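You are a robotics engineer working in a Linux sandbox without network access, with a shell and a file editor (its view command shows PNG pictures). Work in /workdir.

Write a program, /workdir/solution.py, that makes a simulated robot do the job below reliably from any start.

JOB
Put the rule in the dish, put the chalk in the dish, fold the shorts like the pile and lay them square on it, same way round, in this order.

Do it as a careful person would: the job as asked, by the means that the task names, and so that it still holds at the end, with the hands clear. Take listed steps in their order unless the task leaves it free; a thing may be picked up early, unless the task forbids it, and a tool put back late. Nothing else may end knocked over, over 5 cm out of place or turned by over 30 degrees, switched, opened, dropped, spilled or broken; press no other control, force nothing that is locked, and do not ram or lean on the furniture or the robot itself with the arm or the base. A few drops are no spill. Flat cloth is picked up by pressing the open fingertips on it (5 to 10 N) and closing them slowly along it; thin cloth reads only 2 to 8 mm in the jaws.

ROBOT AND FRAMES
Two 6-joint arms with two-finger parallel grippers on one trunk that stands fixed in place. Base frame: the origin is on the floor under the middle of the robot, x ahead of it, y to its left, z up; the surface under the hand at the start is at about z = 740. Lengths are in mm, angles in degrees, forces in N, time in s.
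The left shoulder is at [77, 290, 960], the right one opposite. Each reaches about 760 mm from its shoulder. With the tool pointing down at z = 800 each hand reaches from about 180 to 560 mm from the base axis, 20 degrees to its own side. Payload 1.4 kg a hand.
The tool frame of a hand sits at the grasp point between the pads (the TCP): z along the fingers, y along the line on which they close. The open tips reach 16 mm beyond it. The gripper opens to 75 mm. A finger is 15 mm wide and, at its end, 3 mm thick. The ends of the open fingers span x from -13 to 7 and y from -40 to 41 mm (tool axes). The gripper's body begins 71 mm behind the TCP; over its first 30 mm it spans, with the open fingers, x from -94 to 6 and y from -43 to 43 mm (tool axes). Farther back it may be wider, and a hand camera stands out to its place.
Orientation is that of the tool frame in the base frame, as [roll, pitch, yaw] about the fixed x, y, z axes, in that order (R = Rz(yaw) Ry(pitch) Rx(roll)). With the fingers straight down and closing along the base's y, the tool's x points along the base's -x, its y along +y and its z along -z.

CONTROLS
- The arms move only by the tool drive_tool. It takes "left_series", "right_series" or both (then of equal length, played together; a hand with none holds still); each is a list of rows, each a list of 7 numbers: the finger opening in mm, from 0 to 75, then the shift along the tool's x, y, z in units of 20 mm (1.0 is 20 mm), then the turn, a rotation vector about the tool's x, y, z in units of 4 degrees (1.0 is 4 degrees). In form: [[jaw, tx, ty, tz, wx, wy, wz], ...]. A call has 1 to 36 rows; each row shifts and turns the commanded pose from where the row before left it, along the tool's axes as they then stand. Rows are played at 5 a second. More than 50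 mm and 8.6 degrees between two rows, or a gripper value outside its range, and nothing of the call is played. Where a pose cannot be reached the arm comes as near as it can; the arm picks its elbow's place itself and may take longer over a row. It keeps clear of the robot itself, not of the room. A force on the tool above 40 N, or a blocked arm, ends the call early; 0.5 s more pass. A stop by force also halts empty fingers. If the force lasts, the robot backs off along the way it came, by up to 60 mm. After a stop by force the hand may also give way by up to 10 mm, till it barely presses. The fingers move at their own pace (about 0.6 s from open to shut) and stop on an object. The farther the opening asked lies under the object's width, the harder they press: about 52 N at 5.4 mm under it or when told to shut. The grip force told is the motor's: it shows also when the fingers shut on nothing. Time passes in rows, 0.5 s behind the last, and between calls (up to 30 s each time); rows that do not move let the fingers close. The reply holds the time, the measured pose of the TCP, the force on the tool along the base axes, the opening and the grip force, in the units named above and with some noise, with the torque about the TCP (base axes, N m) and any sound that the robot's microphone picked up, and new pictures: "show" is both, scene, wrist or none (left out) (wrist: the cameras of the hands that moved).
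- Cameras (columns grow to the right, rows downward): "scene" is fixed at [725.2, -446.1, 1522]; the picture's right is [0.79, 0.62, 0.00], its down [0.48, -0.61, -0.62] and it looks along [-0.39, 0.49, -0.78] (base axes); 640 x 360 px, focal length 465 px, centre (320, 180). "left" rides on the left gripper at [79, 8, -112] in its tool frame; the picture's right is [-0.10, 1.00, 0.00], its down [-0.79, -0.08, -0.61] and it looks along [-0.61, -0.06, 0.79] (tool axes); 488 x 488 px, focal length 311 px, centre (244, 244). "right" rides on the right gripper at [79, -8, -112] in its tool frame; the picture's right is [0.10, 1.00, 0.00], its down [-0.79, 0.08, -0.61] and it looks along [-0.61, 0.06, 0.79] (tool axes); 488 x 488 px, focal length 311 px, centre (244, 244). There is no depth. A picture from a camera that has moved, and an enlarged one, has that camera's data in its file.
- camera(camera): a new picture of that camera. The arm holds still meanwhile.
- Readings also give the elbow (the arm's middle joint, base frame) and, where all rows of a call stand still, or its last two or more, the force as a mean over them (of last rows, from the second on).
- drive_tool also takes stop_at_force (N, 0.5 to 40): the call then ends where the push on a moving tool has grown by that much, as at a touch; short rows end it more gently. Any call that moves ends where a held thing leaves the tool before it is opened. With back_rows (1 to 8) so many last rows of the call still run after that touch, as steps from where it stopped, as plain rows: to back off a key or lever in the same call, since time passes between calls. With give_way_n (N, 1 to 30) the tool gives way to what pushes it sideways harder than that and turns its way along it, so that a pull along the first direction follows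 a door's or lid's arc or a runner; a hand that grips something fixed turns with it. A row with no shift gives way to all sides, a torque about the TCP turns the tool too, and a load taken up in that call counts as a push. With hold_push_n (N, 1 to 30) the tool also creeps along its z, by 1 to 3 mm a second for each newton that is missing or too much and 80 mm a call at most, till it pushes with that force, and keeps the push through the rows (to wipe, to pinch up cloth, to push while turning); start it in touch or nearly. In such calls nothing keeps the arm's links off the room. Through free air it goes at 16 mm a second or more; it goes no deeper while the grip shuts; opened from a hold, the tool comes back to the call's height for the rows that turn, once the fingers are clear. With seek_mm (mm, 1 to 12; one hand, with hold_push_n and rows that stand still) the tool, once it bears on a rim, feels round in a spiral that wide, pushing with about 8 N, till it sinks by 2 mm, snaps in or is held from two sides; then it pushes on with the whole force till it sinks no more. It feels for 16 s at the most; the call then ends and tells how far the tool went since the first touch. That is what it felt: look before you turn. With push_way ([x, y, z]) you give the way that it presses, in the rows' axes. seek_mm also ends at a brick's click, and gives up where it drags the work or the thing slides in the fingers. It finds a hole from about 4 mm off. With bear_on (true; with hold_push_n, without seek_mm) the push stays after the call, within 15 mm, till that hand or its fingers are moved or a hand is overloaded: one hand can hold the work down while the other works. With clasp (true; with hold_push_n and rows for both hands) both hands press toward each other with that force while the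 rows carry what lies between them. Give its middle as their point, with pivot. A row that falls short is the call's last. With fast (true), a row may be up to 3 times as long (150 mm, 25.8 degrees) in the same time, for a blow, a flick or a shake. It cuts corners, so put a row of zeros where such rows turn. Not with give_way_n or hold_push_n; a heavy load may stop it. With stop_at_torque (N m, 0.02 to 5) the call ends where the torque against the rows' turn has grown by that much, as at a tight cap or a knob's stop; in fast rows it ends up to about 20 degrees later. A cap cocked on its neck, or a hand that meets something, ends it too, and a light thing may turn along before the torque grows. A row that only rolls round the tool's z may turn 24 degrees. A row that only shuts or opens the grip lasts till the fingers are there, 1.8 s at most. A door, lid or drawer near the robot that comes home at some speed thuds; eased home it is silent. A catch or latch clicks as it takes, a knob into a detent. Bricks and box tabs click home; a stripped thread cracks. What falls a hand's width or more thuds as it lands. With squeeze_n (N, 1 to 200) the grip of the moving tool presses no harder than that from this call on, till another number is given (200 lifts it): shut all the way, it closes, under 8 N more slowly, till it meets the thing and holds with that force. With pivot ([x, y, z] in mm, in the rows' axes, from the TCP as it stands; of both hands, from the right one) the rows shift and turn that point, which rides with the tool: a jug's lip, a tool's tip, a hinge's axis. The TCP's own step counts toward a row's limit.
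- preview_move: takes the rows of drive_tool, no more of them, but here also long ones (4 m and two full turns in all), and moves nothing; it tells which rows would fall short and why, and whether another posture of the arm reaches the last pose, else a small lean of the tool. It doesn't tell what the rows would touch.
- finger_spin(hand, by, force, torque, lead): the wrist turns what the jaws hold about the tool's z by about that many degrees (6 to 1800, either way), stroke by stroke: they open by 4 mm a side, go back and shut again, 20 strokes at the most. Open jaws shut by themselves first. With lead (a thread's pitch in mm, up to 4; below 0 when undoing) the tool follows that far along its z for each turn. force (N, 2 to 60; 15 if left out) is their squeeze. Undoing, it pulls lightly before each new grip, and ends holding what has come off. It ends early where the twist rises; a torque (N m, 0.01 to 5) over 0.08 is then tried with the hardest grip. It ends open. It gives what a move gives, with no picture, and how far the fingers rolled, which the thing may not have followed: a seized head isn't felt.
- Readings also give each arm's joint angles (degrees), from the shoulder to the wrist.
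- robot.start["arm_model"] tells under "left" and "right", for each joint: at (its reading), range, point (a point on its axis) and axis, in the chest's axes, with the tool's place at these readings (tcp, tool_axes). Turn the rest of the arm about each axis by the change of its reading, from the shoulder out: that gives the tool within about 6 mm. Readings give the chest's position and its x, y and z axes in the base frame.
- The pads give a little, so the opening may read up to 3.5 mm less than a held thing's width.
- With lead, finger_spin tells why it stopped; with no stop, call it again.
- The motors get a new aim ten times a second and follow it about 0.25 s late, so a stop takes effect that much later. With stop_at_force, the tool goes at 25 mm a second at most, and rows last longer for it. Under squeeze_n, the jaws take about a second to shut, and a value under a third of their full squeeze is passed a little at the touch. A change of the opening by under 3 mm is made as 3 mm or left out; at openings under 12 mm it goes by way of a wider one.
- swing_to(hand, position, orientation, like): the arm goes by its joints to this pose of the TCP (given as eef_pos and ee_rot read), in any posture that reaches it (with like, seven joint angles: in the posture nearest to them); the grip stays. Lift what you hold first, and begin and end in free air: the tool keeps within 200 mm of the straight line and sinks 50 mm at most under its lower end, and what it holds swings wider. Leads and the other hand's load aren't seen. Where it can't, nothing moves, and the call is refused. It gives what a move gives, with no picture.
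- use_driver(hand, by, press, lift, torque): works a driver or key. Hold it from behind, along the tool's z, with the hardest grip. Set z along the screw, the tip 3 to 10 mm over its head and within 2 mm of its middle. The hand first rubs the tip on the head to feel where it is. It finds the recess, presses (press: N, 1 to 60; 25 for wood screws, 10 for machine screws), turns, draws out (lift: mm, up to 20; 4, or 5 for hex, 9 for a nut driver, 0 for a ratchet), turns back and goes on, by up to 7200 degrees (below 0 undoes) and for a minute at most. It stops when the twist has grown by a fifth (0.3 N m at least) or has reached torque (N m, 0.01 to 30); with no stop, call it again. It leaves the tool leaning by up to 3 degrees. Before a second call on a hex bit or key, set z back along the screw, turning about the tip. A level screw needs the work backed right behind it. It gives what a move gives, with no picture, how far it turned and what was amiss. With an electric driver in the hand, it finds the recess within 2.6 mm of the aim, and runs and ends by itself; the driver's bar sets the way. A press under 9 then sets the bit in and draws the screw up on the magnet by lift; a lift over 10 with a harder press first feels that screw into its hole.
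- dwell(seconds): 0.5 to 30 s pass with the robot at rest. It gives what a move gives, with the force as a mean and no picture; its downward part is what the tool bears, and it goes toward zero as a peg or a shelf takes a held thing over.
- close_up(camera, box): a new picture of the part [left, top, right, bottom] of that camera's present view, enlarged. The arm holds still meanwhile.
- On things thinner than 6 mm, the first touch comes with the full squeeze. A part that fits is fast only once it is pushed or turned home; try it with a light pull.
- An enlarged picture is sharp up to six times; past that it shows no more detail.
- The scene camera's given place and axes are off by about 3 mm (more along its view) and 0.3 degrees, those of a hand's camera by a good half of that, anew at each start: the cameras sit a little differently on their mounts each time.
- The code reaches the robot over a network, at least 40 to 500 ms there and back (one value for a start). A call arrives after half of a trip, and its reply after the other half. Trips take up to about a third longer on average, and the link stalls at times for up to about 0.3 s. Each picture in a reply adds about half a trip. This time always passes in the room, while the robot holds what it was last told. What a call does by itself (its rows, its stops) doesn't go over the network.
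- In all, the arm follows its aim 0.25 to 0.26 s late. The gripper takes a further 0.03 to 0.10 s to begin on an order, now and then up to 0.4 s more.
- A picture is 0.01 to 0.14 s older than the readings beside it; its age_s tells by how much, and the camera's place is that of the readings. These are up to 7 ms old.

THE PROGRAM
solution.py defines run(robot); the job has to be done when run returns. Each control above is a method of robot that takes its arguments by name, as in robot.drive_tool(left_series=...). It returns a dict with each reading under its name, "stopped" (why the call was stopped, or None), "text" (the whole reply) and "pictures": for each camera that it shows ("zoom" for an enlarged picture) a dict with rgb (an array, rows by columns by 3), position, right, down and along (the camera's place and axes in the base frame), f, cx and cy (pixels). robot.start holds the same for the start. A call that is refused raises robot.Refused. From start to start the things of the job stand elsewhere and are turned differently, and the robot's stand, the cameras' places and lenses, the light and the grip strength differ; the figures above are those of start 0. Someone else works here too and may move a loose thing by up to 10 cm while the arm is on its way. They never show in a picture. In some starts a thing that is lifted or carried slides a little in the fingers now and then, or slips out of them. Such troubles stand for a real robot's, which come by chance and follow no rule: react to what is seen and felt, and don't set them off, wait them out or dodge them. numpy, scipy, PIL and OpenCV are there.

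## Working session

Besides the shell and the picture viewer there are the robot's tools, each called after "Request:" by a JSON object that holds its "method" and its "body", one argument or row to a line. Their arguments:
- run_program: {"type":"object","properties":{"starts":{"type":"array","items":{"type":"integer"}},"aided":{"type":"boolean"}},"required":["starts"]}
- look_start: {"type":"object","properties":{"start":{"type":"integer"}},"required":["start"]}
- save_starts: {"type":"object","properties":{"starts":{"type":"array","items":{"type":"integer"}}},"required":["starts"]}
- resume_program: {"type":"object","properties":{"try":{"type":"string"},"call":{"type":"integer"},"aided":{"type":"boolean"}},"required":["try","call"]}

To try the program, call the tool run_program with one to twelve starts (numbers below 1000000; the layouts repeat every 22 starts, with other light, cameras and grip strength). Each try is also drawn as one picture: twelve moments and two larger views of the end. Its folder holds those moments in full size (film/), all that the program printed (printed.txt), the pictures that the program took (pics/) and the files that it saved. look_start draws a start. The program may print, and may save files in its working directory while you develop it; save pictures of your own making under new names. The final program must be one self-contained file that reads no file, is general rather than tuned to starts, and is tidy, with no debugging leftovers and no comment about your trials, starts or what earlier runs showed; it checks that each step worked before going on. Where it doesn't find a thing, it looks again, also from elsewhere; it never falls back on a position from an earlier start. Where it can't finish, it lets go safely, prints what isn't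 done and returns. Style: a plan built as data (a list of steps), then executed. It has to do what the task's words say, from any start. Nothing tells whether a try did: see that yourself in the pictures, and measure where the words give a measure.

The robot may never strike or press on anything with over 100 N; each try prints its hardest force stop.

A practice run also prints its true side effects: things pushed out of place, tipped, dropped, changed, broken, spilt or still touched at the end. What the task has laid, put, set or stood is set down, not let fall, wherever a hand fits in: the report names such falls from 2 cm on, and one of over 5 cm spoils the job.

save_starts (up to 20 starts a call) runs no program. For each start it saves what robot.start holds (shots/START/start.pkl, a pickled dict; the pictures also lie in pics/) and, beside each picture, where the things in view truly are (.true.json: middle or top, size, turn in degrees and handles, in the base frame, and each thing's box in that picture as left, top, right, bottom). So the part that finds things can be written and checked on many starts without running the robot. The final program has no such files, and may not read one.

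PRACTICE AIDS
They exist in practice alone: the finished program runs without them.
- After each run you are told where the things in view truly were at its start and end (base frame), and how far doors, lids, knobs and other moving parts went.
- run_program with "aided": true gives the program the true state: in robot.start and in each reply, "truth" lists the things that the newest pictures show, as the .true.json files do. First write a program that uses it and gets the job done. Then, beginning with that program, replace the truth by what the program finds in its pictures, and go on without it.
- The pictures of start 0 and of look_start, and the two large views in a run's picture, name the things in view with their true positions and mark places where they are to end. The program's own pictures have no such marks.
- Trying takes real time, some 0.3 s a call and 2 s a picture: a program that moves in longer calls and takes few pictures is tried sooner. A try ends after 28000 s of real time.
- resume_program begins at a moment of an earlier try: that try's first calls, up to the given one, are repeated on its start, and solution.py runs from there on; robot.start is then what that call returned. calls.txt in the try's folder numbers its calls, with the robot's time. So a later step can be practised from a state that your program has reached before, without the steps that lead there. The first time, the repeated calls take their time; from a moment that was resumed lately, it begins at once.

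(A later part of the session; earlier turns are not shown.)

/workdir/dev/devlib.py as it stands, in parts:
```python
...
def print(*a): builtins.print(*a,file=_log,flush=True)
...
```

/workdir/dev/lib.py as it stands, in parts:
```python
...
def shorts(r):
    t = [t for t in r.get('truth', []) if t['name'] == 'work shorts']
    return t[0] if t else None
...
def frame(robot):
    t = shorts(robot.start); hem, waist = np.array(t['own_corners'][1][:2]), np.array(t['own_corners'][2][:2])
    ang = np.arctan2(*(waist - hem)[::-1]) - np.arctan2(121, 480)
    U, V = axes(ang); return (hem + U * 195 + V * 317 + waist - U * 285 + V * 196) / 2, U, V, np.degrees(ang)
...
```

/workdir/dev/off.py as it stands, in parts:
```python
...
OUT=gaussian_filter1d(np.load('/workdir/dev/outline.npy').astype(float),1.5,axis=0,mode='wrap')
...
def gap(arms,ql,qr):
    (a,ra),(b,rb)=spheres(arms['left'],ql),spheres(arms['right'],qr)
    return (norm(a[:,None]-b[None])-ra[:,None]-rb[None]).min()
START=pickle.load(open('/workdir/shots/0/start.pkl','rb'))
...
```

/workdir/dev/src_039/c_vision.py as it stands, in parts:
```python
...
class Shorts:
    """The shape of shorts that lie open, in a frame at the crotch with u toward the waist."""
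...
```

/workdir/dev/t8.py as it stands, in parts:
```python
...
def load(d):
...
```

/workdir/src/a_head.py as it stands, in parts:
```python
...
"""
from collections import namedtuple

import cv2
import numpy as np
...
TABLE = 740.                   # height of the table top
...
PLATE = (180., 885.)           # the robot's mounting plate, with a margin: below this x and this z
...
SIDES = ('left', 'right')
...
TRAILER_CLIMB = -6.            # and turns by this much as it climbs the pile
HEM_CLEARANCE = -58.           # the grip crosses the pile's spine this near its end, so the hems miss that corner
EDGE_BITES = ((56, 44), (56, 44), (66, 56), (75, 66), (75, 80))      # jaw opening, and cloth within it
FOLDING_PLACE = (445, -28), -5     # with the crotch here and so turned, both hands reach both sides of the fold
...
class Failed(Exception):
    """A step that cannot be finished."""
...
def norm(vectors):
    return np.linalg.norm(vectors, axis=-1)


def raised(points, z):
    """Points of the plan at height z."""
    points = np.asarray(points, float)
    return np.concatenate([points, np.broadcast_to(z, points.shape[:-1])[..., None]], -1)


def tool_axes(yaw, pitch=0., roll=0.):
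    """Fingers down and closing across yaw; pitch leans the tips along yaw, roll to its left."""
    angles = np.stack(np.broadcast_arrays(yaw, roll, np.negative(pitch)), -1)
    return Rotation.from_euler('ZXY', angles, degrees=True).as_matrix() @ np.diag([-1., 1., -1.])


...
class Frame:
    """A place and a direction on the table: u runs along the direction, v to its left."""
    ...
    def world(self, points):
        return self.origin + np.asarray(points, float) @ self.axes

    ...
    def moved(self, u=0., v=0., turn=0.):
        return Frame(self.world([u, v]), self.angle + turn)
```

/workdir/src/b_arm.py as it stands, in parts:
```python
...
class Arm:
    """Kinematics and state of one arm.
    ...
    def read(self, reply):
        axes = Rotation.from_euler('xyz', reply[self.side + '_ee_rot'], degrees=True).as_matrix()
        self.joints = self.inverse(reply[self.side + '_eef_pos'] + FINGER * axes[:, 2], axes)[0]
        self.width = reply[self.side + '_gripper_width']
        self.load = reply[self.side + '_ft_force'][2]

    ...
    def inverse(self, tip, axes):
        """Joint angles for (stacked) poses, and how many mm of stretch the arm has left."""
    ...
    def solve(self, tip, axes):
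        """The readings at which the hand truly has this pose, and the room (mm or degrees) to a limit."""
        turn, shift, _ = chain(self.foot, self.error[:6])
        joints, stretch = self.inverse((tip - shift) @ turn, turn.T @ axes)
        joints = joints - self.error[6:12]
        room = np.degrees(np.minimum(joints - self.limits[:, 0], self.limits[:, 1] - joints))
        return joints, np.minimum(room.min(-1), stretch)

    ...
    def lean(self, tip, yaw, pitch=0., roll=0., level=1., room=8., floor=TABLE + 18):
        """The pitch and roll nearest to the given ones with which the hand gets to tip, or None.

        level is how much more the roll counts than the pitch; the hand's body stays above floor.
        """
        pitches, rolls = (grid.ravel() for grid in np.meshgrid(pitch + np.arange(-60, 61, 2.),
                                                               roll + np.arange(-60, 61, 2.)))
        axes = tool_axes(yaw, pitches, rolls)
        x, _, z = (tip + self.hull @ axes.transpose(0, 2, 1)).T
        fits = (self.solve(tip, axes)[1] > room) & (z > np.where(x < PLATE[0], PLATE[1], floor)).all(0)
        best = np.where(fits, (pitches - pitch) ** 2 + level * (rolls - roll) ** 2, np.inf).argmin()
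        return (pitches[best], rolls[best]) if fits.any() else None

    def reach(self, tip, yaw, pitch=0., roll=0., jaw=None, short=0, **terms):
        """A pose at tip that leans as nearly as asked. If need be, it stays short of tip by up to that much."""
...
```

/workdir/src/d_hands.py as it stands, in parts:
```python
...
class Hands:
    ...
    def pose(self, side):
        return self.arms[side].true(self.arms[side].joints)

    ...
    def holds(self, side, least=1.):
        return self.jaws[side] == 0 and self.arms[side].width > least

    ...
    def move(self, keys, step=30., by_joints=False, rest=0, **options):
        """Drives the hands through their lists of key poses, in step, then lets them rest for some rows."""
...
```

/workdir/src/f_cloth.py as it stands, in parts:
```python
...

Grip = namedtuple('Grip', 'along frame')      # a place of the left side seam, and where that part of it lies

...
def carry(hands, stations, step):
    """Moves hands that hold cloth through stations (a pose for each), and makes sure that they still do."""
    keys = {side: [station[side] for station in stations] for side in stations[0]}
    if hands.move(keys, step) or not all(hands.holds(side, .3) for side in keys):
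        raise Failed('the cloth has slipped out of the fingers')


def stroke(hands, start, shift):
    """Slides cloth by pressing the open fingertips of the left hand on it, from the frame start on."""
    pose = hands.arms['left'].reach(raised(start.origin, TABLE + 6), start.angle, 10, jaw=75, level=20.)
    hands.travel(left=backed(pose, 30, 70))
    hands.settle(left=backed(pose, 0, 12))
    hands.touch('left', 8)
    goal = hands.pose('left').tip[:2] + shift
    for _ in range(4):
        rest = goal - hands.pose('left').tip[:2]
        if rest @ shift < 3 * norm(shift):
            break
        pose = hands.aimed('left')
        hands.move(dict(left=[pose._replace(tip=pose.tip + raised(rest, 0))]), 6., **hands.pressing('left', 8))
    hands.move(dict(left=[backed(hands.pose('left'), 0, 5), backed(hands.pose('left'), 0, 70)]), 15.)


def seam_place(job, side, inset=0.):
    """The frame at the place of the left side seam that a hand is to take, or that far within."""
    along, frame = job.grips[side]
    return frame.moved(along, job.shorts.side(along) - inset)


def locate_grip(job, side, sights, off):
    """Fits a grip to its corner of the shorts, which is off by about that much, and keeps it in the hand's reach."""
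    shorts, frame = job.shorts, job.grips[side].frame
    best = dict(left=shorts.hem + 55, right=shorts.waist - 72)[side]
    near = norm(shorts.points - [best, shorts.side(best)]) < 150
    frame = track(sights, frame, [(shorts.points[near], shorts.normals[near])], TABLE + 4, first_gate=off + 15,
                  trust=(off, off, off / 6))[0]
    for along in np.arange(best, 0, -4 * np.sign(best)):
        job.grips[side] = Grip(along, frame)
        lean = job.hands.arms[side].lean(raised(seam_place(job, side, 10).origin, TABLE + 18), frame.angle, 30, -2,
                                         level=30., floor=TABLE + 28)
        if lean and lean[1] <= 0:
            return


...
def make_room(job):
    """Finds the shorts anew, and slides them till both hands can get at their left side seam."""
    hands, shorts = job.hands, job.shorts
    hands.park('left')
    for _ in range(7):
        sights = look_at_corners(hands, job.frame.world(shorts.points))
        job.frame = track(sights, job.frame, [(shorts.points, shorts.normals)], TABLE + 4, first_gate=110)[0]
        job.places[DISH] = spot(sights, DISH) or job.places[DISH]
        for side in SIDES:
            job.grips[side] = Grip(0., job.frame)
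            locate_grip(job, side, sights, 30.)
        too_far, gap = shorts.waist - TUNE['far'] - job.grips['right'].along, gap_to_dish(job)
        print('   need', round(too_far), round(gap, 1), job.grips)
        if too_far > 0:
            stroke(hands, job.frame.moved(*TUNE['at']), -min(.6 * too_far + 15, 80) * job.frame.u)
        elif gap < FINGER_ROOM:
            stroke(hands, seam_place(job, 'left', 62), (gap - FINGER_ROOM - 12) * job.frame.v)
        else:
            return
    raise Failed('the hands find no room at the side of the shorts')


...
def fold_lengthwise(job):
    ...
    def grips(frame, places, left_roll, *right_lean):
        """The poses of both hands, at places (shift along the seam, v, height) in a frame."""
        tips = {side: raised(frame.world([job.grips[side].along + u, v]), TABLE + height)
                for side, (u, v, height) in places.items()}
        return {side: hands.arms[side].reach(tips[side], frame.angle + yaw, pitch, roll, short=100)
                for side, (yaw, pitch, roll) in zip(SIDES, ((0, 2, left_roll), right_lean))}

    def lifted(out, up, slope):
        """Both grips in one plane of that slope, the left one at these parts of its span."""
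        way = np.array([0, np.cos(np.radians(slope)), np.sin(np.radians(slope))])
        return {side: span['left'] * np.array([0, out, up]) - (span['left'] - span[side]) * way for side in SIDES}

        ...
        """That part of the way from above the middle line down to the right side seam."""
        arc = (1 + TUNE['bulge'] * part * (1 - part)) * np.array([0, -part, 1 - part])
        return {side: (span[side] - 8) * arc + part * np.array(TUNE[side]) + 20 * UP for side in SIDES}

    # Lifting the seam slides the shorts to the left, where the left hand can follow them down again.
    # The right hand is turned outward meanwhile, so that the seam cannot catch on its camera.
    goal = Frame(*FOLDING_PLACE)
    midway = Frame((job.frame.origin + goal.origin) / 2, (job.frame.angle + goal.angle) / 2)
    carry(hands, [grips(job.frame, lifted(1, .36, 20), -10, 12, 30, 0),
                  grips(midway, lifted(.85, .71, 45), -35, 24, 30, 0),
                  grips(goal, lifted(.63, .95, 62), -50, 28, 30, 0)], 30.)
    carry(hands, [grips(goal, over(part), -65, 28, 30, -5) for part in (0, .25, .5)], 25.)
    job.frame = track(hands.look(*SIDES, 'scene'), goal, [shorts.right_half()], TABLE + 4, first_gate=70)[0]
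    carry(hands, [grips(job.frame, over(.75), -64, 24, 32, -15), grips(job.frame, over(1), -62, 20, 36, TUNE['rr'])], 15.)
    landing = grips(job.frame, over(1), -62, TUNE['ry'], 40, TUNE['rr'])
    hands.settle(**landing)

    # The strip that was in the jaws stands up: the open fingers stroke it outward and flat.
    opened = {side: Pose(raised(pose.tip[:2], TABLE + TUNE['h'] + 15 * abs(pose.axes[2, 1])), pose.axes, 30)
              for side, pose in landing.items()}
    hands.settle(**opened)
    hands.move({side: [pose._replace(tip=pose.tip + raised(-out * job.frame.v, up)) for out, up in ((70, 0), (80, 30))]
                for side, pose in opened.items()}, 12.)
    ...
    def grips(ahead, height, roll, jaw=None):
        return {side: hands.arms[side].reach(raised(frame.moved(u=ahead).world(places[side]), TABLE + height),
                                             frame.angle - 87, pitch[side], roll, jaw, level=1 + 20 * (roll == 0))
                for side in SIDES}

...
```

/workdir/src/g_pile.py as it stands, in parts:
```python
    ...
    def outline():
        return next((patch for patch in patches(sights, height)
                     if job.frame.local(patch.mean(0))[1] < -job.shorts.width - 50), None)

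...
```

```bash
cd /workdir; cat dev/devlib.py; cat dev/sum.sh; cat dev/tl.py; cat dev/pv.py; cat dev/s1.py; cat dev/off.py
```

```text
import pickle, time, builtins, os, traceback, copy
_log=open('my.txt','a')
def print(*a): builtins.print(*a,file=_log,flush=True)
np.set_printoptions(precision=1,suppress=True,linewidth=200)
class Log:
    def __init__(self, robot, base=0):
        self.robot = robot; self.start = robot.start; self.Refused = robot.Refused; self.base = base
        self.calls = [('start', {}, robot.start)]; self.last = robot.start; self.truth = {}; self.note(robot.start)
    def note(self, r):
        for t in r.get('truth', []): self.truth[t['name'] if t['name'] != 'folded shorts' else 'pile%d' % (t['centre'][2] > 756)] = t
    def __getattr__(self, name):
        f = getattr(self.robot, name)
        def call(**kw):
            t = time.time()
            r = f(**kw)
            r['real'] = time.time() - t
            self.calls.append((name, kw, r)); self.note(r)
            if 'left_eef_pos' in r: self.last = r
            if r.get('stopped') or 'out of reach' in r.get('text',''): print('  ! call', self.n(), r.get('stopped'), [l for l in r['text'].split('\n') if 'reach' in l])
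            return r
        return call
    def n(self): return self.base + len(self.calls) - 1
    def save(self):
        pickle.dump(self.calls, open('log.pkl', 'wb'))
def variant(tag):
    for i in range(100):
        try:
            os.close(os.open(f'/tmp/variant_{tag}_{i}', os.O_CREAT | os.O_EXCL)); return i
        except FileExistsError: pass
def start_no():
    return int(os.getcwd().split('start')[-1].split('_')[0])
Frame.__repr__ = lambda f: 'F(%.1f %.1f %.1f)' % (*f.origin, f.angle)
def _dump(o):
    if isinstance(o, dict): return ('dict', [(_dump(k), _dump(v)) for k, v in o.items()])
    if isinstance(o, list): return ('list', [_dump(v) for v in o])
    if isinstance(o, Thing): return ('thing', o.name)
    if isinstance(o, Pile): return ('pile', [_dump(v) for v in o])
    if isinstance(o, Grip): return ('grip', [_dump(v) for v in o])
    if isinstance(o, (Frame, Shorts, Arm, FixedCamera, Hands, Job)): return ('obj', type(o).__name__, _dump({k: v for k, v in vars(o).items() if k not in ('robot', 'sights')}))
    return ('raw', o)
def _load(d):
    if d[0] == 'dict': return {_load(k): _load(v) for k, v in d[1]}
    if d[0] == 'list': return [_load(v) for v in d[1]]
    if d[0] == 'thing': return dict(rule=RULE, chalk=CHALK, dish=DISH)[d[1]]
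    if d[0] == 'pile': return Pile(*[_load(v) for v in d[1]])
    if d[0] == 'grip': return Grip(*[_load(v) for v in d[1]])
    if d[0] == 'obj':
        o = object.__new__(globals()[d[1]]); vars(o).update(_load(d[2])); return o
    return d[1]
def checkpoint(job, tag):
    h = job.hands; h.grip('left', h.jaws['left'], 1); r = h.robot
    pickle.dump((r.n(), _dump(job), r.truth), open('state_%d.pkl' % round(r.last['clock'] * 10), 'wb'))
    print('== checkpoint', tag, 'call', r.n(), 'clock', r.last['clock'], 'real', round(time.time() - _t0))
_t0 = time.time()
def make_job(robot):
    if robot.start['clock'] < .05: return Job(Log(robot))
    import glob
    c = robot.start['clock']
    files = [f for f in glob.glob('/workdir/runs/*_start%d/state_*.pkl' % start_no()) if abs(int(f.split('_')[-1][:-4]) / 10 - c) < .16]
    f = sorted(files)[-1]; n, d, truth = pickle.load(open(f, 'rb')); job = _load(d)
    job.hands.robot = Log(robot, n); job.hands.robot.truth = {**truth, **job.hands.robot.truth}
    for a in job.hands.arms.values(): a.read(robot.start)
    print('resumed from', f); return job
def run(robot):
    job = make_job(robot)
    try: body(job)
    except Exception: print(traceback.format_exc()[-900:])
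    finally: job.hands.robot.save()
def true_frame(job, name):
    t = job.hands.robot.truth.get(name)
    return t and Frame(t['centre'][:2], wrap(t['yaw'] + 90 * (t['size'][0] < t['size'][1]), 180))
def snap(job, centre=(450, -250, 780), half=330):
    robot = job.hands.robot
    if not hasattr(snap, 'p'): snap.p = robot.camera(camera='scene')['pictures']['scene']
    p = snap.p; d = np.array(centre) - p['position']; z = d @ p['along']
    u, v, h = p['cx'] + p['f'] * (d @ p['right']) / z, p['cy'] + p['f'] * (d @ p['down']) / z, half * p['f'] / z
    h = min(h, 179); w = h * 16 / 9; u = np.clip(u, w, 640 - w); v = np.clip(v, h, 360 - h)
    return robot.close_up(camera='scene', box=[int(u - w), int(v - h), int(u + w), int(v + h)])
def truths(job):
    T = job.hands.robot.truth
    for k in ('work shorts', 'pile1'):
        t = T.get(k)
        if t: print('   T', k, {a: (np.round(b).astype(int).tolist() if a != 'yaw' else b) for a, b in t.items() if a in ('centre', 'size', 'yaw', 'own_corners', 'corners', 'neck', 'top_z')})
_look = Hands.look
def look(self, *cameras):
    sights = _look(self, *cameras)
    for s, c, call in zip(sights, cameras, self.robot.calls[-len(cameras):]): call[2]['pictures'][c].update(true_place=s.place, true_axes=s.axes)
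    return sights
Hands.look = look
_play = Hands.play
def play(self, rows, **options):
    r = _play(self, rows, **options); self.robot.calls[-1][2]['true_tips'] = {s: (self.pose(s), self.aimed(s)) and (self.pose(s).tip, self.aimed(s).tip) for s in SIDES}; return r
Hands.play = play
_track = track; _job = [None]
def track(sights, frame, *a, **k):
    r = _track(sights, frame, *a, **k); robot = _job[0].hands.robot; t = robot.truth.get('work shorts')
    print('   track', robot.n(), frame, '->', r[0], 'sd', r[1], 'z %.1f' % r[2], 'truth', t and r[0].local(np.array(t['own_corners'] + [t['neck']])).round().astype(int).tolist()); return r
_make_job = make_job
def make_job(robot):
    _job[0] = _make_job(robot); return _job[0]
def report1(job):
    c = np.array(job.hands.robot.truth['work shorts']['own_corners']); f = job.frame
    print('S1 result hem', f.local(c[0]) - f.local(c[1]), 'waist', f.local(c[3]) - f.local(c[2]), 'z', c[:, 2], 'top', job.hands.robot.truth['work shorts']['top_z'])
def report3(job):
    T = job.hands.robot.truth; t, p = T['work shorts'], T['pile1']; f = Frame(p['centre'][:2], p['yaw'] + 90).moved(139, 158.5)
    print('RESULT pile est', f.local(job.pile.frame.origin), round(job.pile.frame.angle - f.angle, 1), 'corners', f.local(np.array(t['corners'])).round().tolist(), 'own', f.local(np.array(t['own_corners'] + [t['neck']])).round().tolist(), 'top', t['top_z'])
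#!/bin/bash
cd /workdir
for d in runs/$1_start*; do echo "--- ${d##*start} $(grep -o -E "$2" $d/my.txt | head -${3:-1} | tr '\n' ' ')"; grep -E "need [1-9]|result|LAID|Failed|Error|  ! .*stopped|halved \[" $d/my.txt | sed -e 's/np.float64//g; s/{.left.*//; s/\([0-9]\.[0-9]\)[0-9]*/\1/g; s/, /,/g; s/; the commanded.*//' | cut -c1-230; done
exec(open('/workdir/dev/off.py').read())
d=sys.argv[1]; a,b=int(sys.argv[2]),int(sys.argv[3]); sides=sys.argv[4:] or SIDES
L=pickle.load(open(d+'/log.pkl','rb'))
for i,(n,kw,r) in enumerate(L):
    if a<=i<=b:
        s=f'{i} {n} '
        if 'left_eef_pos' in r:
            s+=f"t{r['clock']} "
            for side in sides:
                if side+'_series' not in kw: continue
                R=Rotation.from_euler('xyz',r[side+'_ee_rot'],degrees=True).as_matrix()
                e=Rotation.from_matrix(R@np.diag([-1.,1,-1])).as_euler('ZXY',degrees=True)
                s+=f"{side[0]} n{len(kw[side+'_series'])} tip{(r[side+'_eef_pos']+16*R[:,2]).round()} ypr{np.round([e[0],-e[2],e[1]])} F{np.round(r[side+'_ft_force'])} w{r[side+'_gripper_width']} "
            s+=' '.join(k for k in kw if 'series' not in k and k!='push_way')+(' STOP' if r['stopped'] else '')
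        else: s+=str(kw.get('camera'))
        print(s)
# python3 dev/pv.py run cols width call[:cam] ...
import sys,pickle,numpy as np,cv2
L=pickle.load(open(sys.argv[1]+'/log.pkl','rb')); cols,w=int(sys.argv[2]),int(sys.argv[3]); T=[]
sel=[]
for a in sys.argv[4:]:
    if '-' in a:
        a,*cam=a.split(':'); x,y=map(int,a.split('-')); sel+=[(i,c) for i in range(x,min(y+1,len(L))) for c in L[i][2].get('pictures',{}) if not cam or c in cam[0].split(',')]
    else: sel+=[(int(a),c) for c in L[int(a)][2].get('pictures',{})]
for i,c in sel:
    im=L[i][2]['pictures'][c]['rgb']; im=cv2.resize(im,(w,int(w*im.shape[0]/im.shape[1])),interpolation=cv2.INTER_AREA); cv2.putText(im,f'{i} {c}',(3,14),0,.45,(255,255,0),1); T.append(im)
rows=[]
for k in range(0,len(T),cols):
    r=T[k:k+cols]; h=max(t.shape[0] for t in r); r=[np.pad(t,((0,h-t.shape[0]),(0,0),(0,0))) for t in r]; rows.append(np.hstack(r+[np.zeros((h,w,3),np.uint8)]*(cols-len(r))))
cv2.imwrite('/workdir/view/s.png',np.vstack(rows)[...,::-1]); print(len(T))
# python3 dev/s1.py run tag offsets : pictures after a checkpoint for all starts
import sys,pickle,glob,re,numpy as np,cv2
T=[]; offs=list(map(int,sys.argv[4:])); w=int(sys.argv[3])
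for d in sorted(glob.glob('/workdir/runs/%s_start*'%sys.argv[1])):
    m=re.search(r'checkpoint %s call (\d+)'%sys.argv[2],open(d+'/my.txt').read())
    if not m: continue
    L=pickle.load(open(d+'/log.pkl','rb')); b=int(m[1])
    after=[i for i in range(b,len(L)) if L[i][2].get('pictures')]; before=[i for i in range(b) if L[i][2].get('pictures')]
    for o in offs:
        try: i=after[o-1] if o>0 else before[o]
        except IndexError: T.append(np.zeros((w,w,3),np.uint8)); continue
        im=list(L[i][2]['pictures'].values())[0]['rgb']; im=cv2.resize(im,(w,int(w*im.shape[0]/im.shape[1])),interpolation=cv2.INTER_AREA); im=np.pad(im,((0,w-im.shape[0]),(0,0),(0,0)))
        cv2.putText(im,f"{d.split('start')[-1]}:{i}",(3,14),0,.5,(255,255,0),1); T.append(im)
cols=max(1600//w//len(offs),1)*len(offs)
T+=[np.zeros((w,w,3),np.uint8)]*(-len(T)%cols)
cv2.imwrite('/workdir/view/s.png',np.vstack([np.hstack(T[k:k+cols]) for k in range(0,len(T),cols)])[...,::-1])
import pickle,glob,sys,time,os
exec(''.join(open(f).read() for f in sorted(glob.glob('/workdir/src/*.py'))))
np.set_printoptions(precision=1,suppress=True,linewidth=200)
OUT=gaussian_filter1d(np.load('/workdir/dev/outline.npy').astype(float),1.5,axis=0,mode='wrap')
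_t=np.roll(OUT,-3,0)-np.roll(OUT,3,0); _t/=norm(_t)[:,None]; ON=np.c_[_t[:,1],-_t[:,0]]; ON*=np.sign((ON*(OUT-OUT.mean(0))).sum())
def spheres(arm,q):
    tip,R=arm.forward(q); P=[]
    m=START['arm_model'][arm.side]; pts=np.array(m['point'])[[0,1,3,4,5,6]]+[0,0,960]
    for i in (1,2,3):
        T,t,_=chain(arm.screws[:i+1],(q-arm.home_joints)[:i+1]); P.append(T@pts[i]+t)
    w=tip+R@arm.wrist; p=tip-16*R[:,2]
    seg=lambda a,b,n:a+(b-a)*np.linspace(0,1,n)[:,None]
    T=lambda x:p+np.array(x,float)@R.T
    parts=[(seg(P[0],P[1],7),60),(seg(P[1],P[2],7),55),(seg(P[2],w,3),70),(T([[-44,0,-130]]),55),(T([[-66,0,-90],[-22,0,-90]]),48),(T([[82,0,-120]]),35),(T([[35,0,-125]]),20),(T([[0,0,0],[-10,0,-40]]),22)]
    return np.vstack([a for a,_ in parts]),np.concatenate([[r]*len(a) for a,r in parts])
def gap(arms,ql,qr):
    (a,ra),(b,rb)=spheres(arms['left'],ql),spheres(arms['right'],qr)
    return (norm(a[:,None]-b[None])-ra[:,None]-rb[None]).min()
START=pickle.load(open('/workdir/shots/0/start.pkl','rb'))
def camera_of(side,tip,R):
    s=1 if side=='left' else -1
    pos=tip+R@np.array([79,8*s,-128.]); ax=R@np.array([[-.1*s,1,0],[-.79,-.08*s,-.61],[-.61,-.06*s,.79]]).T
    return pos,ax
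def visible(side,tip,R,P):
    pos,ax=camera_of(side,tip,R); c=(P-pos)@ax; uv=244+311*c[:,:2]/np.maximum(c[:,2:],1)
    ok=(c[:,2]>10)&(uv[:,0]>8)&(uv[:,0]<480)&(uv[:,1]>8)&((uv[:,1]<195)|((abs(uv[:,0]-244)<60)&(uv[:,1]<335))|((abs(uv[:,0]-244)>100)&(uv[:,1]<195+(abs(uv[:,0]-244)-100)*1.1)))
    return ok,pos
```

```bash
cd /workdir; dev/sum.sh 040 "'ry': [0-9]+"; cat dev/t23.py; cat dev/t24.py
```

```text
--- 0 'ry': 4 
S1 result hem [ 8.7 15.2] waist [-9.3 14.8] z [763. 742. 745. 767.] top 767.0
halved [-187.9 -314.1] [300.8   1.4] [(-2.7),(-1.3),(0.7)]
S2 result F(715.0 -48.0 -0.9) corners [[-260,-290],[-92,-316],[0,0],[-269,0]] own [[-102,-305],[-92,-316],[0,-197],[-7,-187]] top 784.0
LAID corners [[-280,-286],[-100,-329],[5,-16],[-263,-7]] own [[-100,-295],[-100,-329],[3,-211],[-8,-206],[5,-16]] z [773,770,775,796,785] top 802.0 | seen [ -2.2 -21.7] -2.6 pile est [-0.5 -0.5] 0.0 275
--- 12 'ry': 16 
S1 result hem [13.  -2.8] waist [-0.9 -5. ] z [760. 742. 743. 768.] top 773.0
halved [-191.9 -322. ] [300.   -1.4] [(-12.1),(-5.3),(-2.5)]
S2 result F(714.0 -53.0 -0.3) corners [[-276,-271],[-81,-287],[0,7],[-268,-2]] own [[-117,-288],[-81,-287],[0,-177],[-2,-195]] top 791.0
LAID corners [[-82,-285],[-26,15],[-291,-13],[-278,-286]] own [[-107,-285],[-82,-285],[-9,-166],[-14,-189],[-25,7]] z [773,774,774,791,791] top 802.0 | seen [-31.   13.9] 4.4 pile est [-5.7  3. ] 0.7 269
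--- 13 'ry': 16 
   need 20 47.4 
S1 result hem [26.8 52.6] waist [-9.7 28.8] z [767. 742. 745. 775.] top 777.0
halved [-187.9 -315.7] [299.7   4.7] [(-0.9),(2.7),(3.6)]
S2 result F(729.0 -86.0 -4.3) corners [[-92,-315],[0,7],[-264,0],[-269,-279]] own [[-157,-291],[-92,-315],[0,-200],[-1,-171]] top 790.0
LAID corners [[-282,-286],[-90,-309],[-13,4],[-284,-15]] own [[-96,-198],[-90,-309],[-8,-201],[-12,-175],[-13,-2]] z [773,773,776,799,776] top 812.0 | seen [-15.4  -2. ] -0.5 pile est [-3.4 -1.5] 0.3 276
--- 15 'ry': 16 
S1 result hem [18.9 -7.2] waist [-22.2 -23.8] z [761. 742. 744. 759.] top 765.0
halved [-186.1 -317.7] [301.4 -12.2] [(-12.9),(-12.4),(-14.1)]
S2 result F(725.0 -60.0 1.0) corners [[-290,-256],[-104,-286],[1,9],[-279,10]] own [[-116,-296],[-104,-286],[0,-168],[-17,-194]] top 786.0
LAID corners [[-281,-290],[-85,-304],[-2,-6],[-281,-21]] own [[-92,-302],[-85,-304],[10,-182],[-10,-214],[-2,-20]] z [773,784,773,786,793] top 802.0 | seen [-10.6 -12.1] 0.3 pile est [1.  0.6] 0.0 276
--- 18 'ry': 4 
   need 188 59.2 
   need 68 54.7 
S1 result hem [ -7.5 -36.1] waist [27.8 13.4] z [755. 662. 745. 754.] top 780.0
halved [-198.6 -333.5] [288.    3.1] [(-19.6),(-19.5),(-17.7)]
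S2 result F(647.0 -80.0 -14.1) corners [[31,-180],[2,-1],[-247,-40],[-212,-315]] own [[-51,-282],[-119,-272],[0,-197],[31,-180]] top 785.0
LAID corners [[50,89],[-90,205],[-245,14],[-54,-158]] own [[-47,13],[-80,-19],[36,58],[50,89],[-94,205]] z [775,789,743,753,748] top 815.0 | seen [-26.7 -37.8] -2.2 pile est [-109.   218.6] 51.0 275
--- 19 'ry': 4 
S1 result hem [ 20. -11.] waist [ -7. -14.] z [763. 742. 743. 765.] top 767.0
halved [-186.4 -316.9] [303.4  -8.9] [(-11.0),(-8.9),(-10.9)]
S2 result F(711.0 -45.0 2.0) corners [[-277,-266],[-111,-300],[0,8],[-263,10]] own [[-120,-302],[-84,-276],[0,-172],[-9,-195]] top 783.0
LAID corners [[-273,-290],[-68,-290],[-8,7],[-278,-14]] own [[-89,-300],[-68,-290],[9,-170],[-2,-198],[-9,-3]] z [774,777,773,786,796] top 797.0 | seen [-16.    5.2] 4.4 pile est [ 7.5 -1.4] -0.7 275
--- 21 'ry': 4 
S1 result hem [24.  -1.3] waist [-8.  -1.2] z [766. 742. 744. 764.] top 768.0
halved [-186.8 -316.5] [304.9  -9.4] [(-12.9),(-12.7),(-10.5)]
S2 result F(708.0 -65.0 -0.9) corners [[-103,-306],[1,0],[-264,-2],[-280,-276]] own [[-134,-308],[-103,-306],[0,-187],[-8,-190]] top 784.0
LAID corners [[-282,-281],[-101,-316],[-3,2],[-273,-14]] own [[-112,-288],[-101,-316],[7,-183],[-6,-194],[-4,-1]] z [773,774,773,792,791] top 804.0 | seen [-10.  -0.] 0.9 pile est [7.4 2.9] -0.2 278
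--- 46 'ry': 16 
  ! call 80 stopped in row 8 (left hand): the held thing left the tool
S1 result hem [10.3 27.7] waist [-3.6  8.8] z [763. 742. 745. 773.] top 778.0
halved [-187.6 -314.5] [300.3  -1.7] [(-14.4),(-6.1),(-3.5)]
S2 result F(724.0 -59.0 -4.6) corners [[-96,-290],[0,0],[-271,-8],[-275,-272]] own [[-141,-261],[-96,-290],[0,-188],[-9,-187]] top 783.0
LAID corners [[-272,-284],[-79,-293],[-4,5],[-278,-18]] own [[-110,-236],[-79,-293],[7,-181],[-5,-189],[-5,1]] z [773,774,774,801,793] top 807.0 | seen [-10.2   0.4] 2.1 pile est [-0.5 -0.5] -0.3 276
--- 5 'ry': 4 
S1 result hem [ 1.4 17. ] waist [-15.8  10.3] z [764. 742. 745. 776.] top 777.0
halved [-188.6 -313.2] [296.8  -7.1] [(-7.9),(-9.5),(-9.6)]
S2 result F(715.0 -41.0 0.9) corners [[-270,-276],[-94,-311],[0,0],[-270,0]] own [[-101,-298],[-94,-311],[0,-190],[-13,-184]] top 783.0
LAID corners [[-276,-291],[-105,-321],[8,-26],[-262,-9]] own [[-109,-299],[-105,-321],[0,-213],[-15,-210],[9,-28]] z [773,767,775,805,788] top 807.0 | seen [  8.9 -20.9] -8.3 pile est [ 3.7 -6.1] -0.8 273
--- 6 'ry': 16 
S1 result hem [22.7  8. ] waist [-13.5  11.4] z [770. 742. 744. 767.] top 770.0
halved [-187.1 -315.7] [302.4  -3.7] [(-10.4),(-8.5),(-5.6)]
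S2 result F(702.0 -73.0 -0.9) corners [[-107,-306],[0,0],[-270,2],[-281,-269]] own [[-129,-281],[-107,-306],[0,-191],[-15,-184]] top 788.0
LAID corners [[-100,-300],[-7,6],[-280,1],[-287,-269]] own [[-114,-207],[-100,-300],[1,-180],[-17,-184],[-8,6]] z [773,774,775,799,792] top 805.0 | seen [-12.8   1. ] -0.3 pile est [8.5 0.7] -0.2 276
--- 8 'ry': 4 
   need 24 44.3 
S1 result hem [12.6 26.7] waist [-9.6 18.2] z [773. 742. 745. 765.] top 773.0
halved [-187.4 -315.2] [301.5   2.7] [(-4.5),(-0.3),(2.0)]
S2 result F(711.0 -56.0 4.1) corners [[-277,-267],[-92,-308],[0,0],[-263,10]] own [[-138,-295],[-92,-308],[0,-196],[-15,-184]] top 778.0
LAID corners [[-270,-279],[-75,-304],[-6,2],[-272,0]] own [[-97,-281],[-75,-304],[3,-191],[-14,-187],[-6,2]] z [773,772,776,798,786] top 805.0 | seen [-11.    0.7] 0.0 pile est [-2.1 -3.4] -0.2 275
--- 9 'ry': 16 
S1 result hem [10.7  4.8] waist [-2.3  3.9] z [760. 742. 744. 763.] top 770.0
halved [-189.9 -316.9] [293.8  -7.2] [(-14.0),(-11.8),(-8.8)]
S2 result F(720.0 -65.0 -3.4) corners [[-81,-295],[0,1],[-273,-2],[-279,-267]] own [[-117,-311],[-81,-295],[0,-186],[-5,-193]] top 790.0
  ! call 212 stopped in row 1 (right hand): the force on the tool passed its limit at 40 N (the readings are from after the stop)
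    raise Failed('the cloth has slipped out of the fingers')
<run_path>.Failed: the cloth has slipped out of the fingers
exec(open('/workdir/dev/off.py').read())
arms={s:Arm(START,s) for s in SIDES}
def ypr(R): e=Rotation.from_matrix(R@np.diag([-1.,1,-1])).as_euler('ZXY',degrees=True); return np.round([e[0],-e[2],e[1]]).astype(int).tolist()
def path(start,leans,along=dict(left=-131,right=217),span=dict(left=256,right=171),T=dict(left=(-8,-1,0),right=(12,-8,0))):
    def lifted(out,up,slope):
        way=np.array([0,np.cos(np.radians(slope)),np.sin(np.radians(slope))])
        return {s:span['left']*np.array([0,out,up])-(span['left']-span[s])*way for s in SIDES}
    def over(part):
        arc=(1+.4*part*(1-part))*np.array([0,-part,1-part]); return {s:(span[s]-8)*arc+part*np.array(T[s])+20*UP for s in SIDES}
    goal=Frame(*FOLDING_PLACE); mid=Frame((start.origin+goal.origin)/2,(start.angle+goal.angle)/2); fin=Frame((442,-20),-4)
    st=[(start,lifted(1.1,.08,0)),(start,lifted(1,.36,20)),(mid,lifted(.85,.71,45)),(goal,lifted(.63,.95,62))]+[(goal,over(p)) for p in (0,.25,.5)]+[(fin,over(.75)),(fin,over(1)),(fin,over(1))]
    for (f,pl),lean in zip(st,leans):
        P={s:arms[s].reach(raised(f.world([along[s]+pl[s][0],pl[s][1]]),TABLE+pl[s][2]),f.angle+l[0],l[1],l[2],short=100) for s,l in zip(SIDES,lean)}
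        q={s:arms[s].solve(*P[s][:2])[0] for s in SIDES}
        r=P['right']; d=P['left'].tip-r.tip; d/=norm(d); cam=r.tip+r.axes@[88,0,-128]-r.tip
        off=cam-d*(cam@d); side=np.cross(UP,-d); side/=norm(side); upv=np.cross(-d,side)
        print('  L',ypr(P['left'].axes),'R',ypr(r.axes),r.tip.round(),'elbow',np.degrees(q['right'][2]).round(),'cam off seam (v,z)',round(off@side),round(off@upv),'gap',round(gap(arms,q['left'],q['right'])))
old=[((0,-5,a),(0,30,b)) for a,b in ((-2,-2),(-10,0),(-35,0),(-50,10),(-65,-15),(-65,-15),(-65,-15),(-60,-30),(-56,-30),(-56,-30))]
new=[((0,-5,-2),(0,30,-2)),((0,-5,-10),(12,30,0)),((0,-5,-35),(24,30,0)),((0,-5,-50),(28,30,0))]+[((0,0,-65),(28,30,-5))]*3+[((0,3,-64),(24,32,-15)),((0,3,-62),(20,36,-25)),((0,3,-62),(6,40,-25))]
for nm,l in (('old',old),('new',new)):
  for s in (Frame((418,-258),-5),):
    print(nm); path(s,l)
path(Frame((368,-308),-5),new)
path(Frame((418,-208),-5),new,along=dict(left=-131,right=190),span=dict(left=256,right=178))
exec(open('/workdir/dev/off.py').read())
for d in sys.argv[1:]:
    L=pickle.load(open(d+'/log.pkl','rb')); print(d); pile=None; tip=None
    for i,(n,kw,r) in enumerate(L):
        for t in r.get('truth',[]):
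            if t['name']=='folded shorts' and t['centre'][2]>756: pile=t
    f=Frame(pile['centre'][:2],pile['yaw']+90).moved(139,158.5); last=None
    for i,(n,kw,r) in enumerate(L):
        if 'true_tips' in r: tip=r['true_tips']['right'][0]
        t=[t for t in r.get('truth',[]) if t['name']=='work shorts']
        if t and i>135 and r.get('clock',300)>280:
            P=np.array(t[0]['own_corners']+[t[0]['neck']]); Q=np.c_[f.local(P),P[:,2]-740].round().astype(int)
            if Q[0,1]<200 and (last is None or np.abs(Q-last).max()>5): print('  ',i,'tip',np.r_[f.local(tip),tip[2]-740].round().astype(int).tolist(),'bottom hem',Q[0].tolist(),'top hem',Q[1].tolist(),'waist',Q[2].tolist(),'neck',Q[4].tolist()); last=Q
```

```bash
cd /workdir; cp -r src dev/src_040; cat > dev/t30.py <<'EOF'
exec(open('/workdir/dev/off.py').read())
arms={s:Arm(START,s) for s in SIDES}
sh=Shorts(OUT) if False else None
seam=OUT[(ON[:,1]>.6)&(OUT[:,1]>150)]; seam=seam[np.argsort(seam[:,0])]
side=lambda u:np.interp(u,*seam.T)
print([(u,round(side(u))) for u in range(-180,290,30)])
def ypr(R): e=Rotation.from_matrix(R@np.diag([-1.,1,-1])).as_euler('ZXY',degrees=True); return np.round([e[0],-e[2],e[1]]).astype(int).tolist()
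for c in ((418,-258),(368,-308),(418,-308),(418,-208),(468,-208),(468,-108),(396,-102)):
    f=Frame(c,-5)
    for yaw in (0,12,20):
        for along in np.arange(217,0,-4):
            p=raised(f.world([along,side(along)-10]),TABLE+18)
            l=arms['right'].lean(p,f.angle+yaw,30,-2,level=30.,floor=TABLE+28,room=12)
            if l and l[1]<=0: break
        R=tool_axes(f.angle+yaw,*l); qr=arms['right'].solve(p,R)[0]
        gs=[]
        for roll in (-2,-15):
            pl=arms['left'].reach(raised(f.world([-131,side(-131)-16]),TABLE+28),f.angle,-5,roll,level=30.,floor=TABLE+28)
            gs.append(round(gap(arms,arms['left'].solve(*pl[:2])[0],qr)))
        print(c,'yaw',yaw,'along',along,'lean',l,'stretch',round(arms['right'].inverse(p,R)[1]),'gap',gs,ypr(pl.axes))
EOF
python3 dev/t30.py
```

```text
Traceback (most recent call last):
  File "/workdir/dev/t30.py", line 6, in <module>
    print([(u,round(side(u))) for u in range(-180,290,30)])
                    ~~~~^^^
  File "/workdir/dev/t30.py", line 5, in <lambda>
    side=lambda u:np.interp(u,*seam.T)
                  ~~~~~~~~~^^^^^^^^^^^
ValueError: array of sample points is empty
```

```bash
cd /workdir; python3 - <<'EOF'
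import numpy as np
o=np.load('dev/outline.npy'); print(o.shape,o.min(0),o.max(0))
EOF
sed -i 's/^sh=Shorts.*/sh=Shorts(OUT+[400,-200])/; s/^seam=OUT.*//; s/^side=lambda.*/side=sh.side/' dev/t30.py; python3 dev/t30.py
```

```text
(2282, 2) [ 200 -557] [725  74]
[(-180, 316), (-150, 313), (-120, 311), (-90, 308), (-60, 305), (-30, 302), (0, 289), (30, 284), (60, 280), (90, 273), (120, 263), (150, 251), (180, 238), (210, 224), (240, 207), (270, 200)]
(418, -258) yaw 0 along 217 lean (np.float64(40.0), np.float64(-2.0)) stretch 12 gap [51, 86] [-5, -5, -15]
(418, -258) yaw 12 along 217 lean (np.float64(38.0), np.float64(-2.0)) stretch 16 gap [64, 100] [-5, -5, -15]
(418, -258) yaw 20 along 217 lean (np.float64(36.0), np.float64(-2.0)) stretch 12 gap [73, 111] [-5, -5, -15]
(368, -308) yaw 0 along 217 lean (np.float64(30.0), np.float64(-2.0)) stretch 40 gap [56, 92] [-5, -5, -15]
(368, -308) yaw 12 along 217 lean (np.float64(30.0), np.float64(-2.0)) stretch 48 gap [63, 108] [-5, -5, -15]
(368, -308) yaw 20 along 217 lean (np.float64(30.0), np.float64(-2.0)) stretch 51 gap [68, 113] [-5, -5, -15]
(418, -308) yaw 0 along 217 lean (np.float64(36.0), np.float64(-2.0)) stretch 18 gap [43, 87] [-5, -5, -15]
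(418, -308) yaw 12 along 217 lean (np.float64(34.0), np.float64(-2.0)) stretch 19 gap [53, 98] [-5, -5, -15]
(418, -308) yaw 20 along 217 lean (np.float64(32.0), np.float64(-2.0)) stretch 13 gap [60, 104] [-5, -5, -15]
(418, -208) yaw 0 along 217 lean (np.float64(48.0), np.float64(-2.0)) stretch 14 gap [42, 72] [-5, -5, -15]
(418, -208) yaw 12 along 217 lean (np.float64(44.0), np.float64(-2.0)) stretch 16 gap [62, 92] [-5, -5, -15]
(418, -208) yaw 20 along 217 lean (np.float64(42.0), np.float64(-2.0)) stretch 14 gap [74, 105] [-5, -5, -15]
(468, -208) yaw 0 along 141 lean (np.float64(48.0), np.float64(0.0)) stretch 13 gap [-29, 3] [-5, -5, -15]
(468, -208) yaw 12 along 173 lean (np.float64(48.0), np.float64(0.0)) stretch 13 gap [16, 50] [-5, -5, -15]
(468, -208) yaw 20 along 185 lean (np.float64(48.0), np.float64(0.0)) stretch 12 gap [39, 74] [-5, -5, -15]
(468, -108) yaw 0 along 1 lean (np.float64(46.0), np.float64(8.0)) stretch 13 gap [-78, -46] [-5, -5, -15]
(468, -108) yaw 12 along 21 lean (np.float64(48.0), np.float64(0.0)) stretch 12 gap [-79, -46] [-5, -5, -15]
(468, -108) yaw 20 along 49 lean (np.float64(48.0), np.float64(0.0)) stretch 13 gap [-63, -28] [-5, -5, -15]
(396, -102) yaw 0 along 29 lean (np.float64(48.0), np.float64(0.0)) stretch 12 gap [-98, -67] [-5, -5, -15]
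(396, -102) yaw 12 along 137 lean (np.float64(48.0), np.float64(0.0)) stretch 13 gap [-8, 19] [-5, -5, -15]
(396, -102) yaw 20 along 173 lean (np.float64(48.0), np.float64(0.0)) stretch 13 gap [39, 68] [-5, -5, -15]
```

```bash
cd /workdir; python3 - <<'EOF'
import re
p='src/b_arm.py'; s=open(p).read()
old=s[s.index("        fits = (self.solve(tip, axes)[1] > room)"):s.index("        return (pitches[best], rolls[best])")]
new='''        fits = (self.solve(tip, axes)[1] > room) & (z > np.where(x < PLATE[0], PLATE[1], floor)).all(0)
        strain = np.maximum(25 - self.inverse(tip, axes)[1], 0)      # a straight arm misreads its forces
        best = np.where(fits, (pitches - pitch) ** 2 + level * (rolls - roll) ** 2 + strain ** 2 / 2, np.inf).argmin()
'''
s=s.replace(old,new); open(p,'w').write(s)

p='src/a_head.py'; s=open(p).read()
s=s.replace("EDGE_BITES = ((56, 44), (56, 44), (66, 56), (75, 66), (75, 80))      #","EDGE_BITES = [(56, 44)] * 3 + [(66, 56)] * 2      #")
s=s.replace("HEM_CLEARANCE = -58. ","HEM_CLEARANCE = -45. ")
s=s.replace("from collections import namedtuple\n","from collections import namedtuple\nfrom itertools import product\n")
open(p,'w').write(s)

p='src/f_cloth.py'; s=open(p).read()
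s=s.replace("""Grip = namedtuple('Grip', 'along frame')      # a place of the left side seam, and where that part of it lies""",
"""# A place of the left side seam, how far the hand is turned there, and where that part of the shorts lies.
Grip = namedtuple('Grip', 'along yaw frame')""")
old=s[s.index("    keys = {side: [station[side]"):s.index("\n\ndef stroke")]
new='''    sides = list(stations[0])
    for pace in (step, step / 2, step / 2):
        stopped = hands.move({side: [station[side] for station in stations] for side in sides}, pace)
        if not all(hands.holds(side, .3) for side in sides):
            raise Failed('the cloth has slipped out of the fingers')
        if not stopped:
            return
        gaps = [sum(norm(station[side].tip - hands.pose(side).tip) for side in sides) for station in stations]
        stations = stations[np.argmin(gaps):]
    raise Failed('the cloth is held back')
'''
s=s.replace(old,new)
s=s.replace('''    along, frame = job.grips[side]
    return frame.moved(along, job.shorts.side(along) - inset)''','''    along, yaw, frame = job.grips[side]
    return frame.moved(along, job.shorts.side(along), yaw).moved(v=-inset)''')
old=s[s.index("    for along in np.arange(best, 0"):s.index("        if lean and lean[1] <= 0")]
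new='''    for along, yaw in product(np.arange(best, 0, -4 * np.sign(best)), (0, 10, 20)):
        job.grips[side] = Grip(along, yaw, frame)
        place = seam_place(job, side, 10)
        lean = job.hands.arms[side].lean(raised(place.origin, TABLE + 18), place.angle, 30, -2,
                                         level=30., floor=TABLE + 28)
'''
s=s.replace(old,new)
s=s.replace("Grip(0., job.frame)","Grip(0., 0., job.frame)").replace("min(.6 * too_far + 15, 80)","min(.6 * too_far + 10, 80)")
s=s.replace("""lifted(1, .36, 20), -10, 12, 30, 0)""","""lifted(1, .36, 20), -10, 18, 30, 0)""")
s=s.replace("TUNE['ry'], 40","job.grips['right'].yaw + 4, 40")
open(p,'w').write(s)
EOF
sed -i 's/far=100/far=112/' dev/e22.py
python3 dev/s1.py 040 fold_lengthwise 532 -1; ls runs/040_start13; grep -n checkpoint runs/040_start{46,15,13}/my.txt
```

```text
calls.txt
film
film.png
log.pkl
my.txt
pics
printed.txt
solution.py
state_1026.pkl
state_1372.pkl
state_1784.pkl
state_2587.pkl
state_3649.pkl
state_3888.pkl
state_4092.pkl
state_4537.pkl
state_5074.pkl
runs/040_start46/my.txt:3:== checkpoint survey call 49 clock 99.5 real 79
runs/040_start46/my.txt:5:== checkpoint put_in_dish call 69 clock 132.9 real 101
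runs/040_start46/my.txt:8:== checkpoint put_in_dish call 102 clock 191.0 real 142
runs/040_start46/my.txt:14:== checkpoint make_room call 116 clock 221.1 real 165
runs/040_start46/my.txt:20:== checkpoint fold_lengthwise call 148 clock 287.2 real 484
runs/040_start46/my.txt:24:== checkpoint locate_halved call 159 clock 317.8 real 506
runs/040_start46/my.txt:27:== checkpoint measure_pile call 176 clock 339.9 real 524
runs/040_start46/my.txt:30:== checkpoint fold_across call 194 clock 386.6 real 816
runs/040_start46/my.txt:52:== checkpoint lay_on_pile call 238 clock 441.7 real 1168
runs/040_start15/my.txt:3:== checkpoint survey call 49 clock 101.0 real 94
runs/040_start15/my.txt:5:== checkpoint put_in_dish call 69 clock 130.1 real 117
runs/040_start15/my.txt:7:== checkpoint put_in_dish call 89 clock 161.4 real 139
runs/040_start15/my.txt:13:== checkpoint make_room call 103 clock 198.4 real 166
runs/040_start15/my.txt:19:== checkpoint fold_lengthwise call 135 clock 262.1 real 522
runs/040_start15/my.txt:23:== checkpoint locate_halved call 146 clock 286.1 real 541
runs/040_start15/my.txt:26:== checkpoint measure_pile call 163 clock 306.7 real 559
runs/040_start15/my.txt:29:== checkpoint fold_across call 181 clock 350.9 real 845
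runs/040_start15/my.txt:52:== checkpoint lay_on_pile call 228 clock 404.1 real 1219
runs/040_start13/my.txt:3:== checkpoint survey call 50 clock 102.6 real 80
runs/040_start13/my.txt:5:== checkpoint put_in_dish call 76 clock 137.2 real 103
runs/040_start13/my.txt:7:== checkpoint put_in_dish call 105 clock 178.4 real 138
runs/040_start13/my.txt:17:== checkpoint make_room call 139 clock 258.7 real 252
runs/040_start13/my.txt:47:== checkpoint fold_lengthwise call 208 clock 364.9 real 780
runs/040_start13/my.txt:51:== checkpoint locate_halved call 219 clock 388.8 real 801
runs/040_start13/my.txt:54:== checkpoint measure_pile call 236 clock 409.2 real 823
runs/040_start13/my.txt:57:== checkpoint fold_across call 254 clock 453.7 real 1131
runs/040_start13/my.txt:79:== checkpoint lay_on_pile call 298 clock 507.4 real 1347
```

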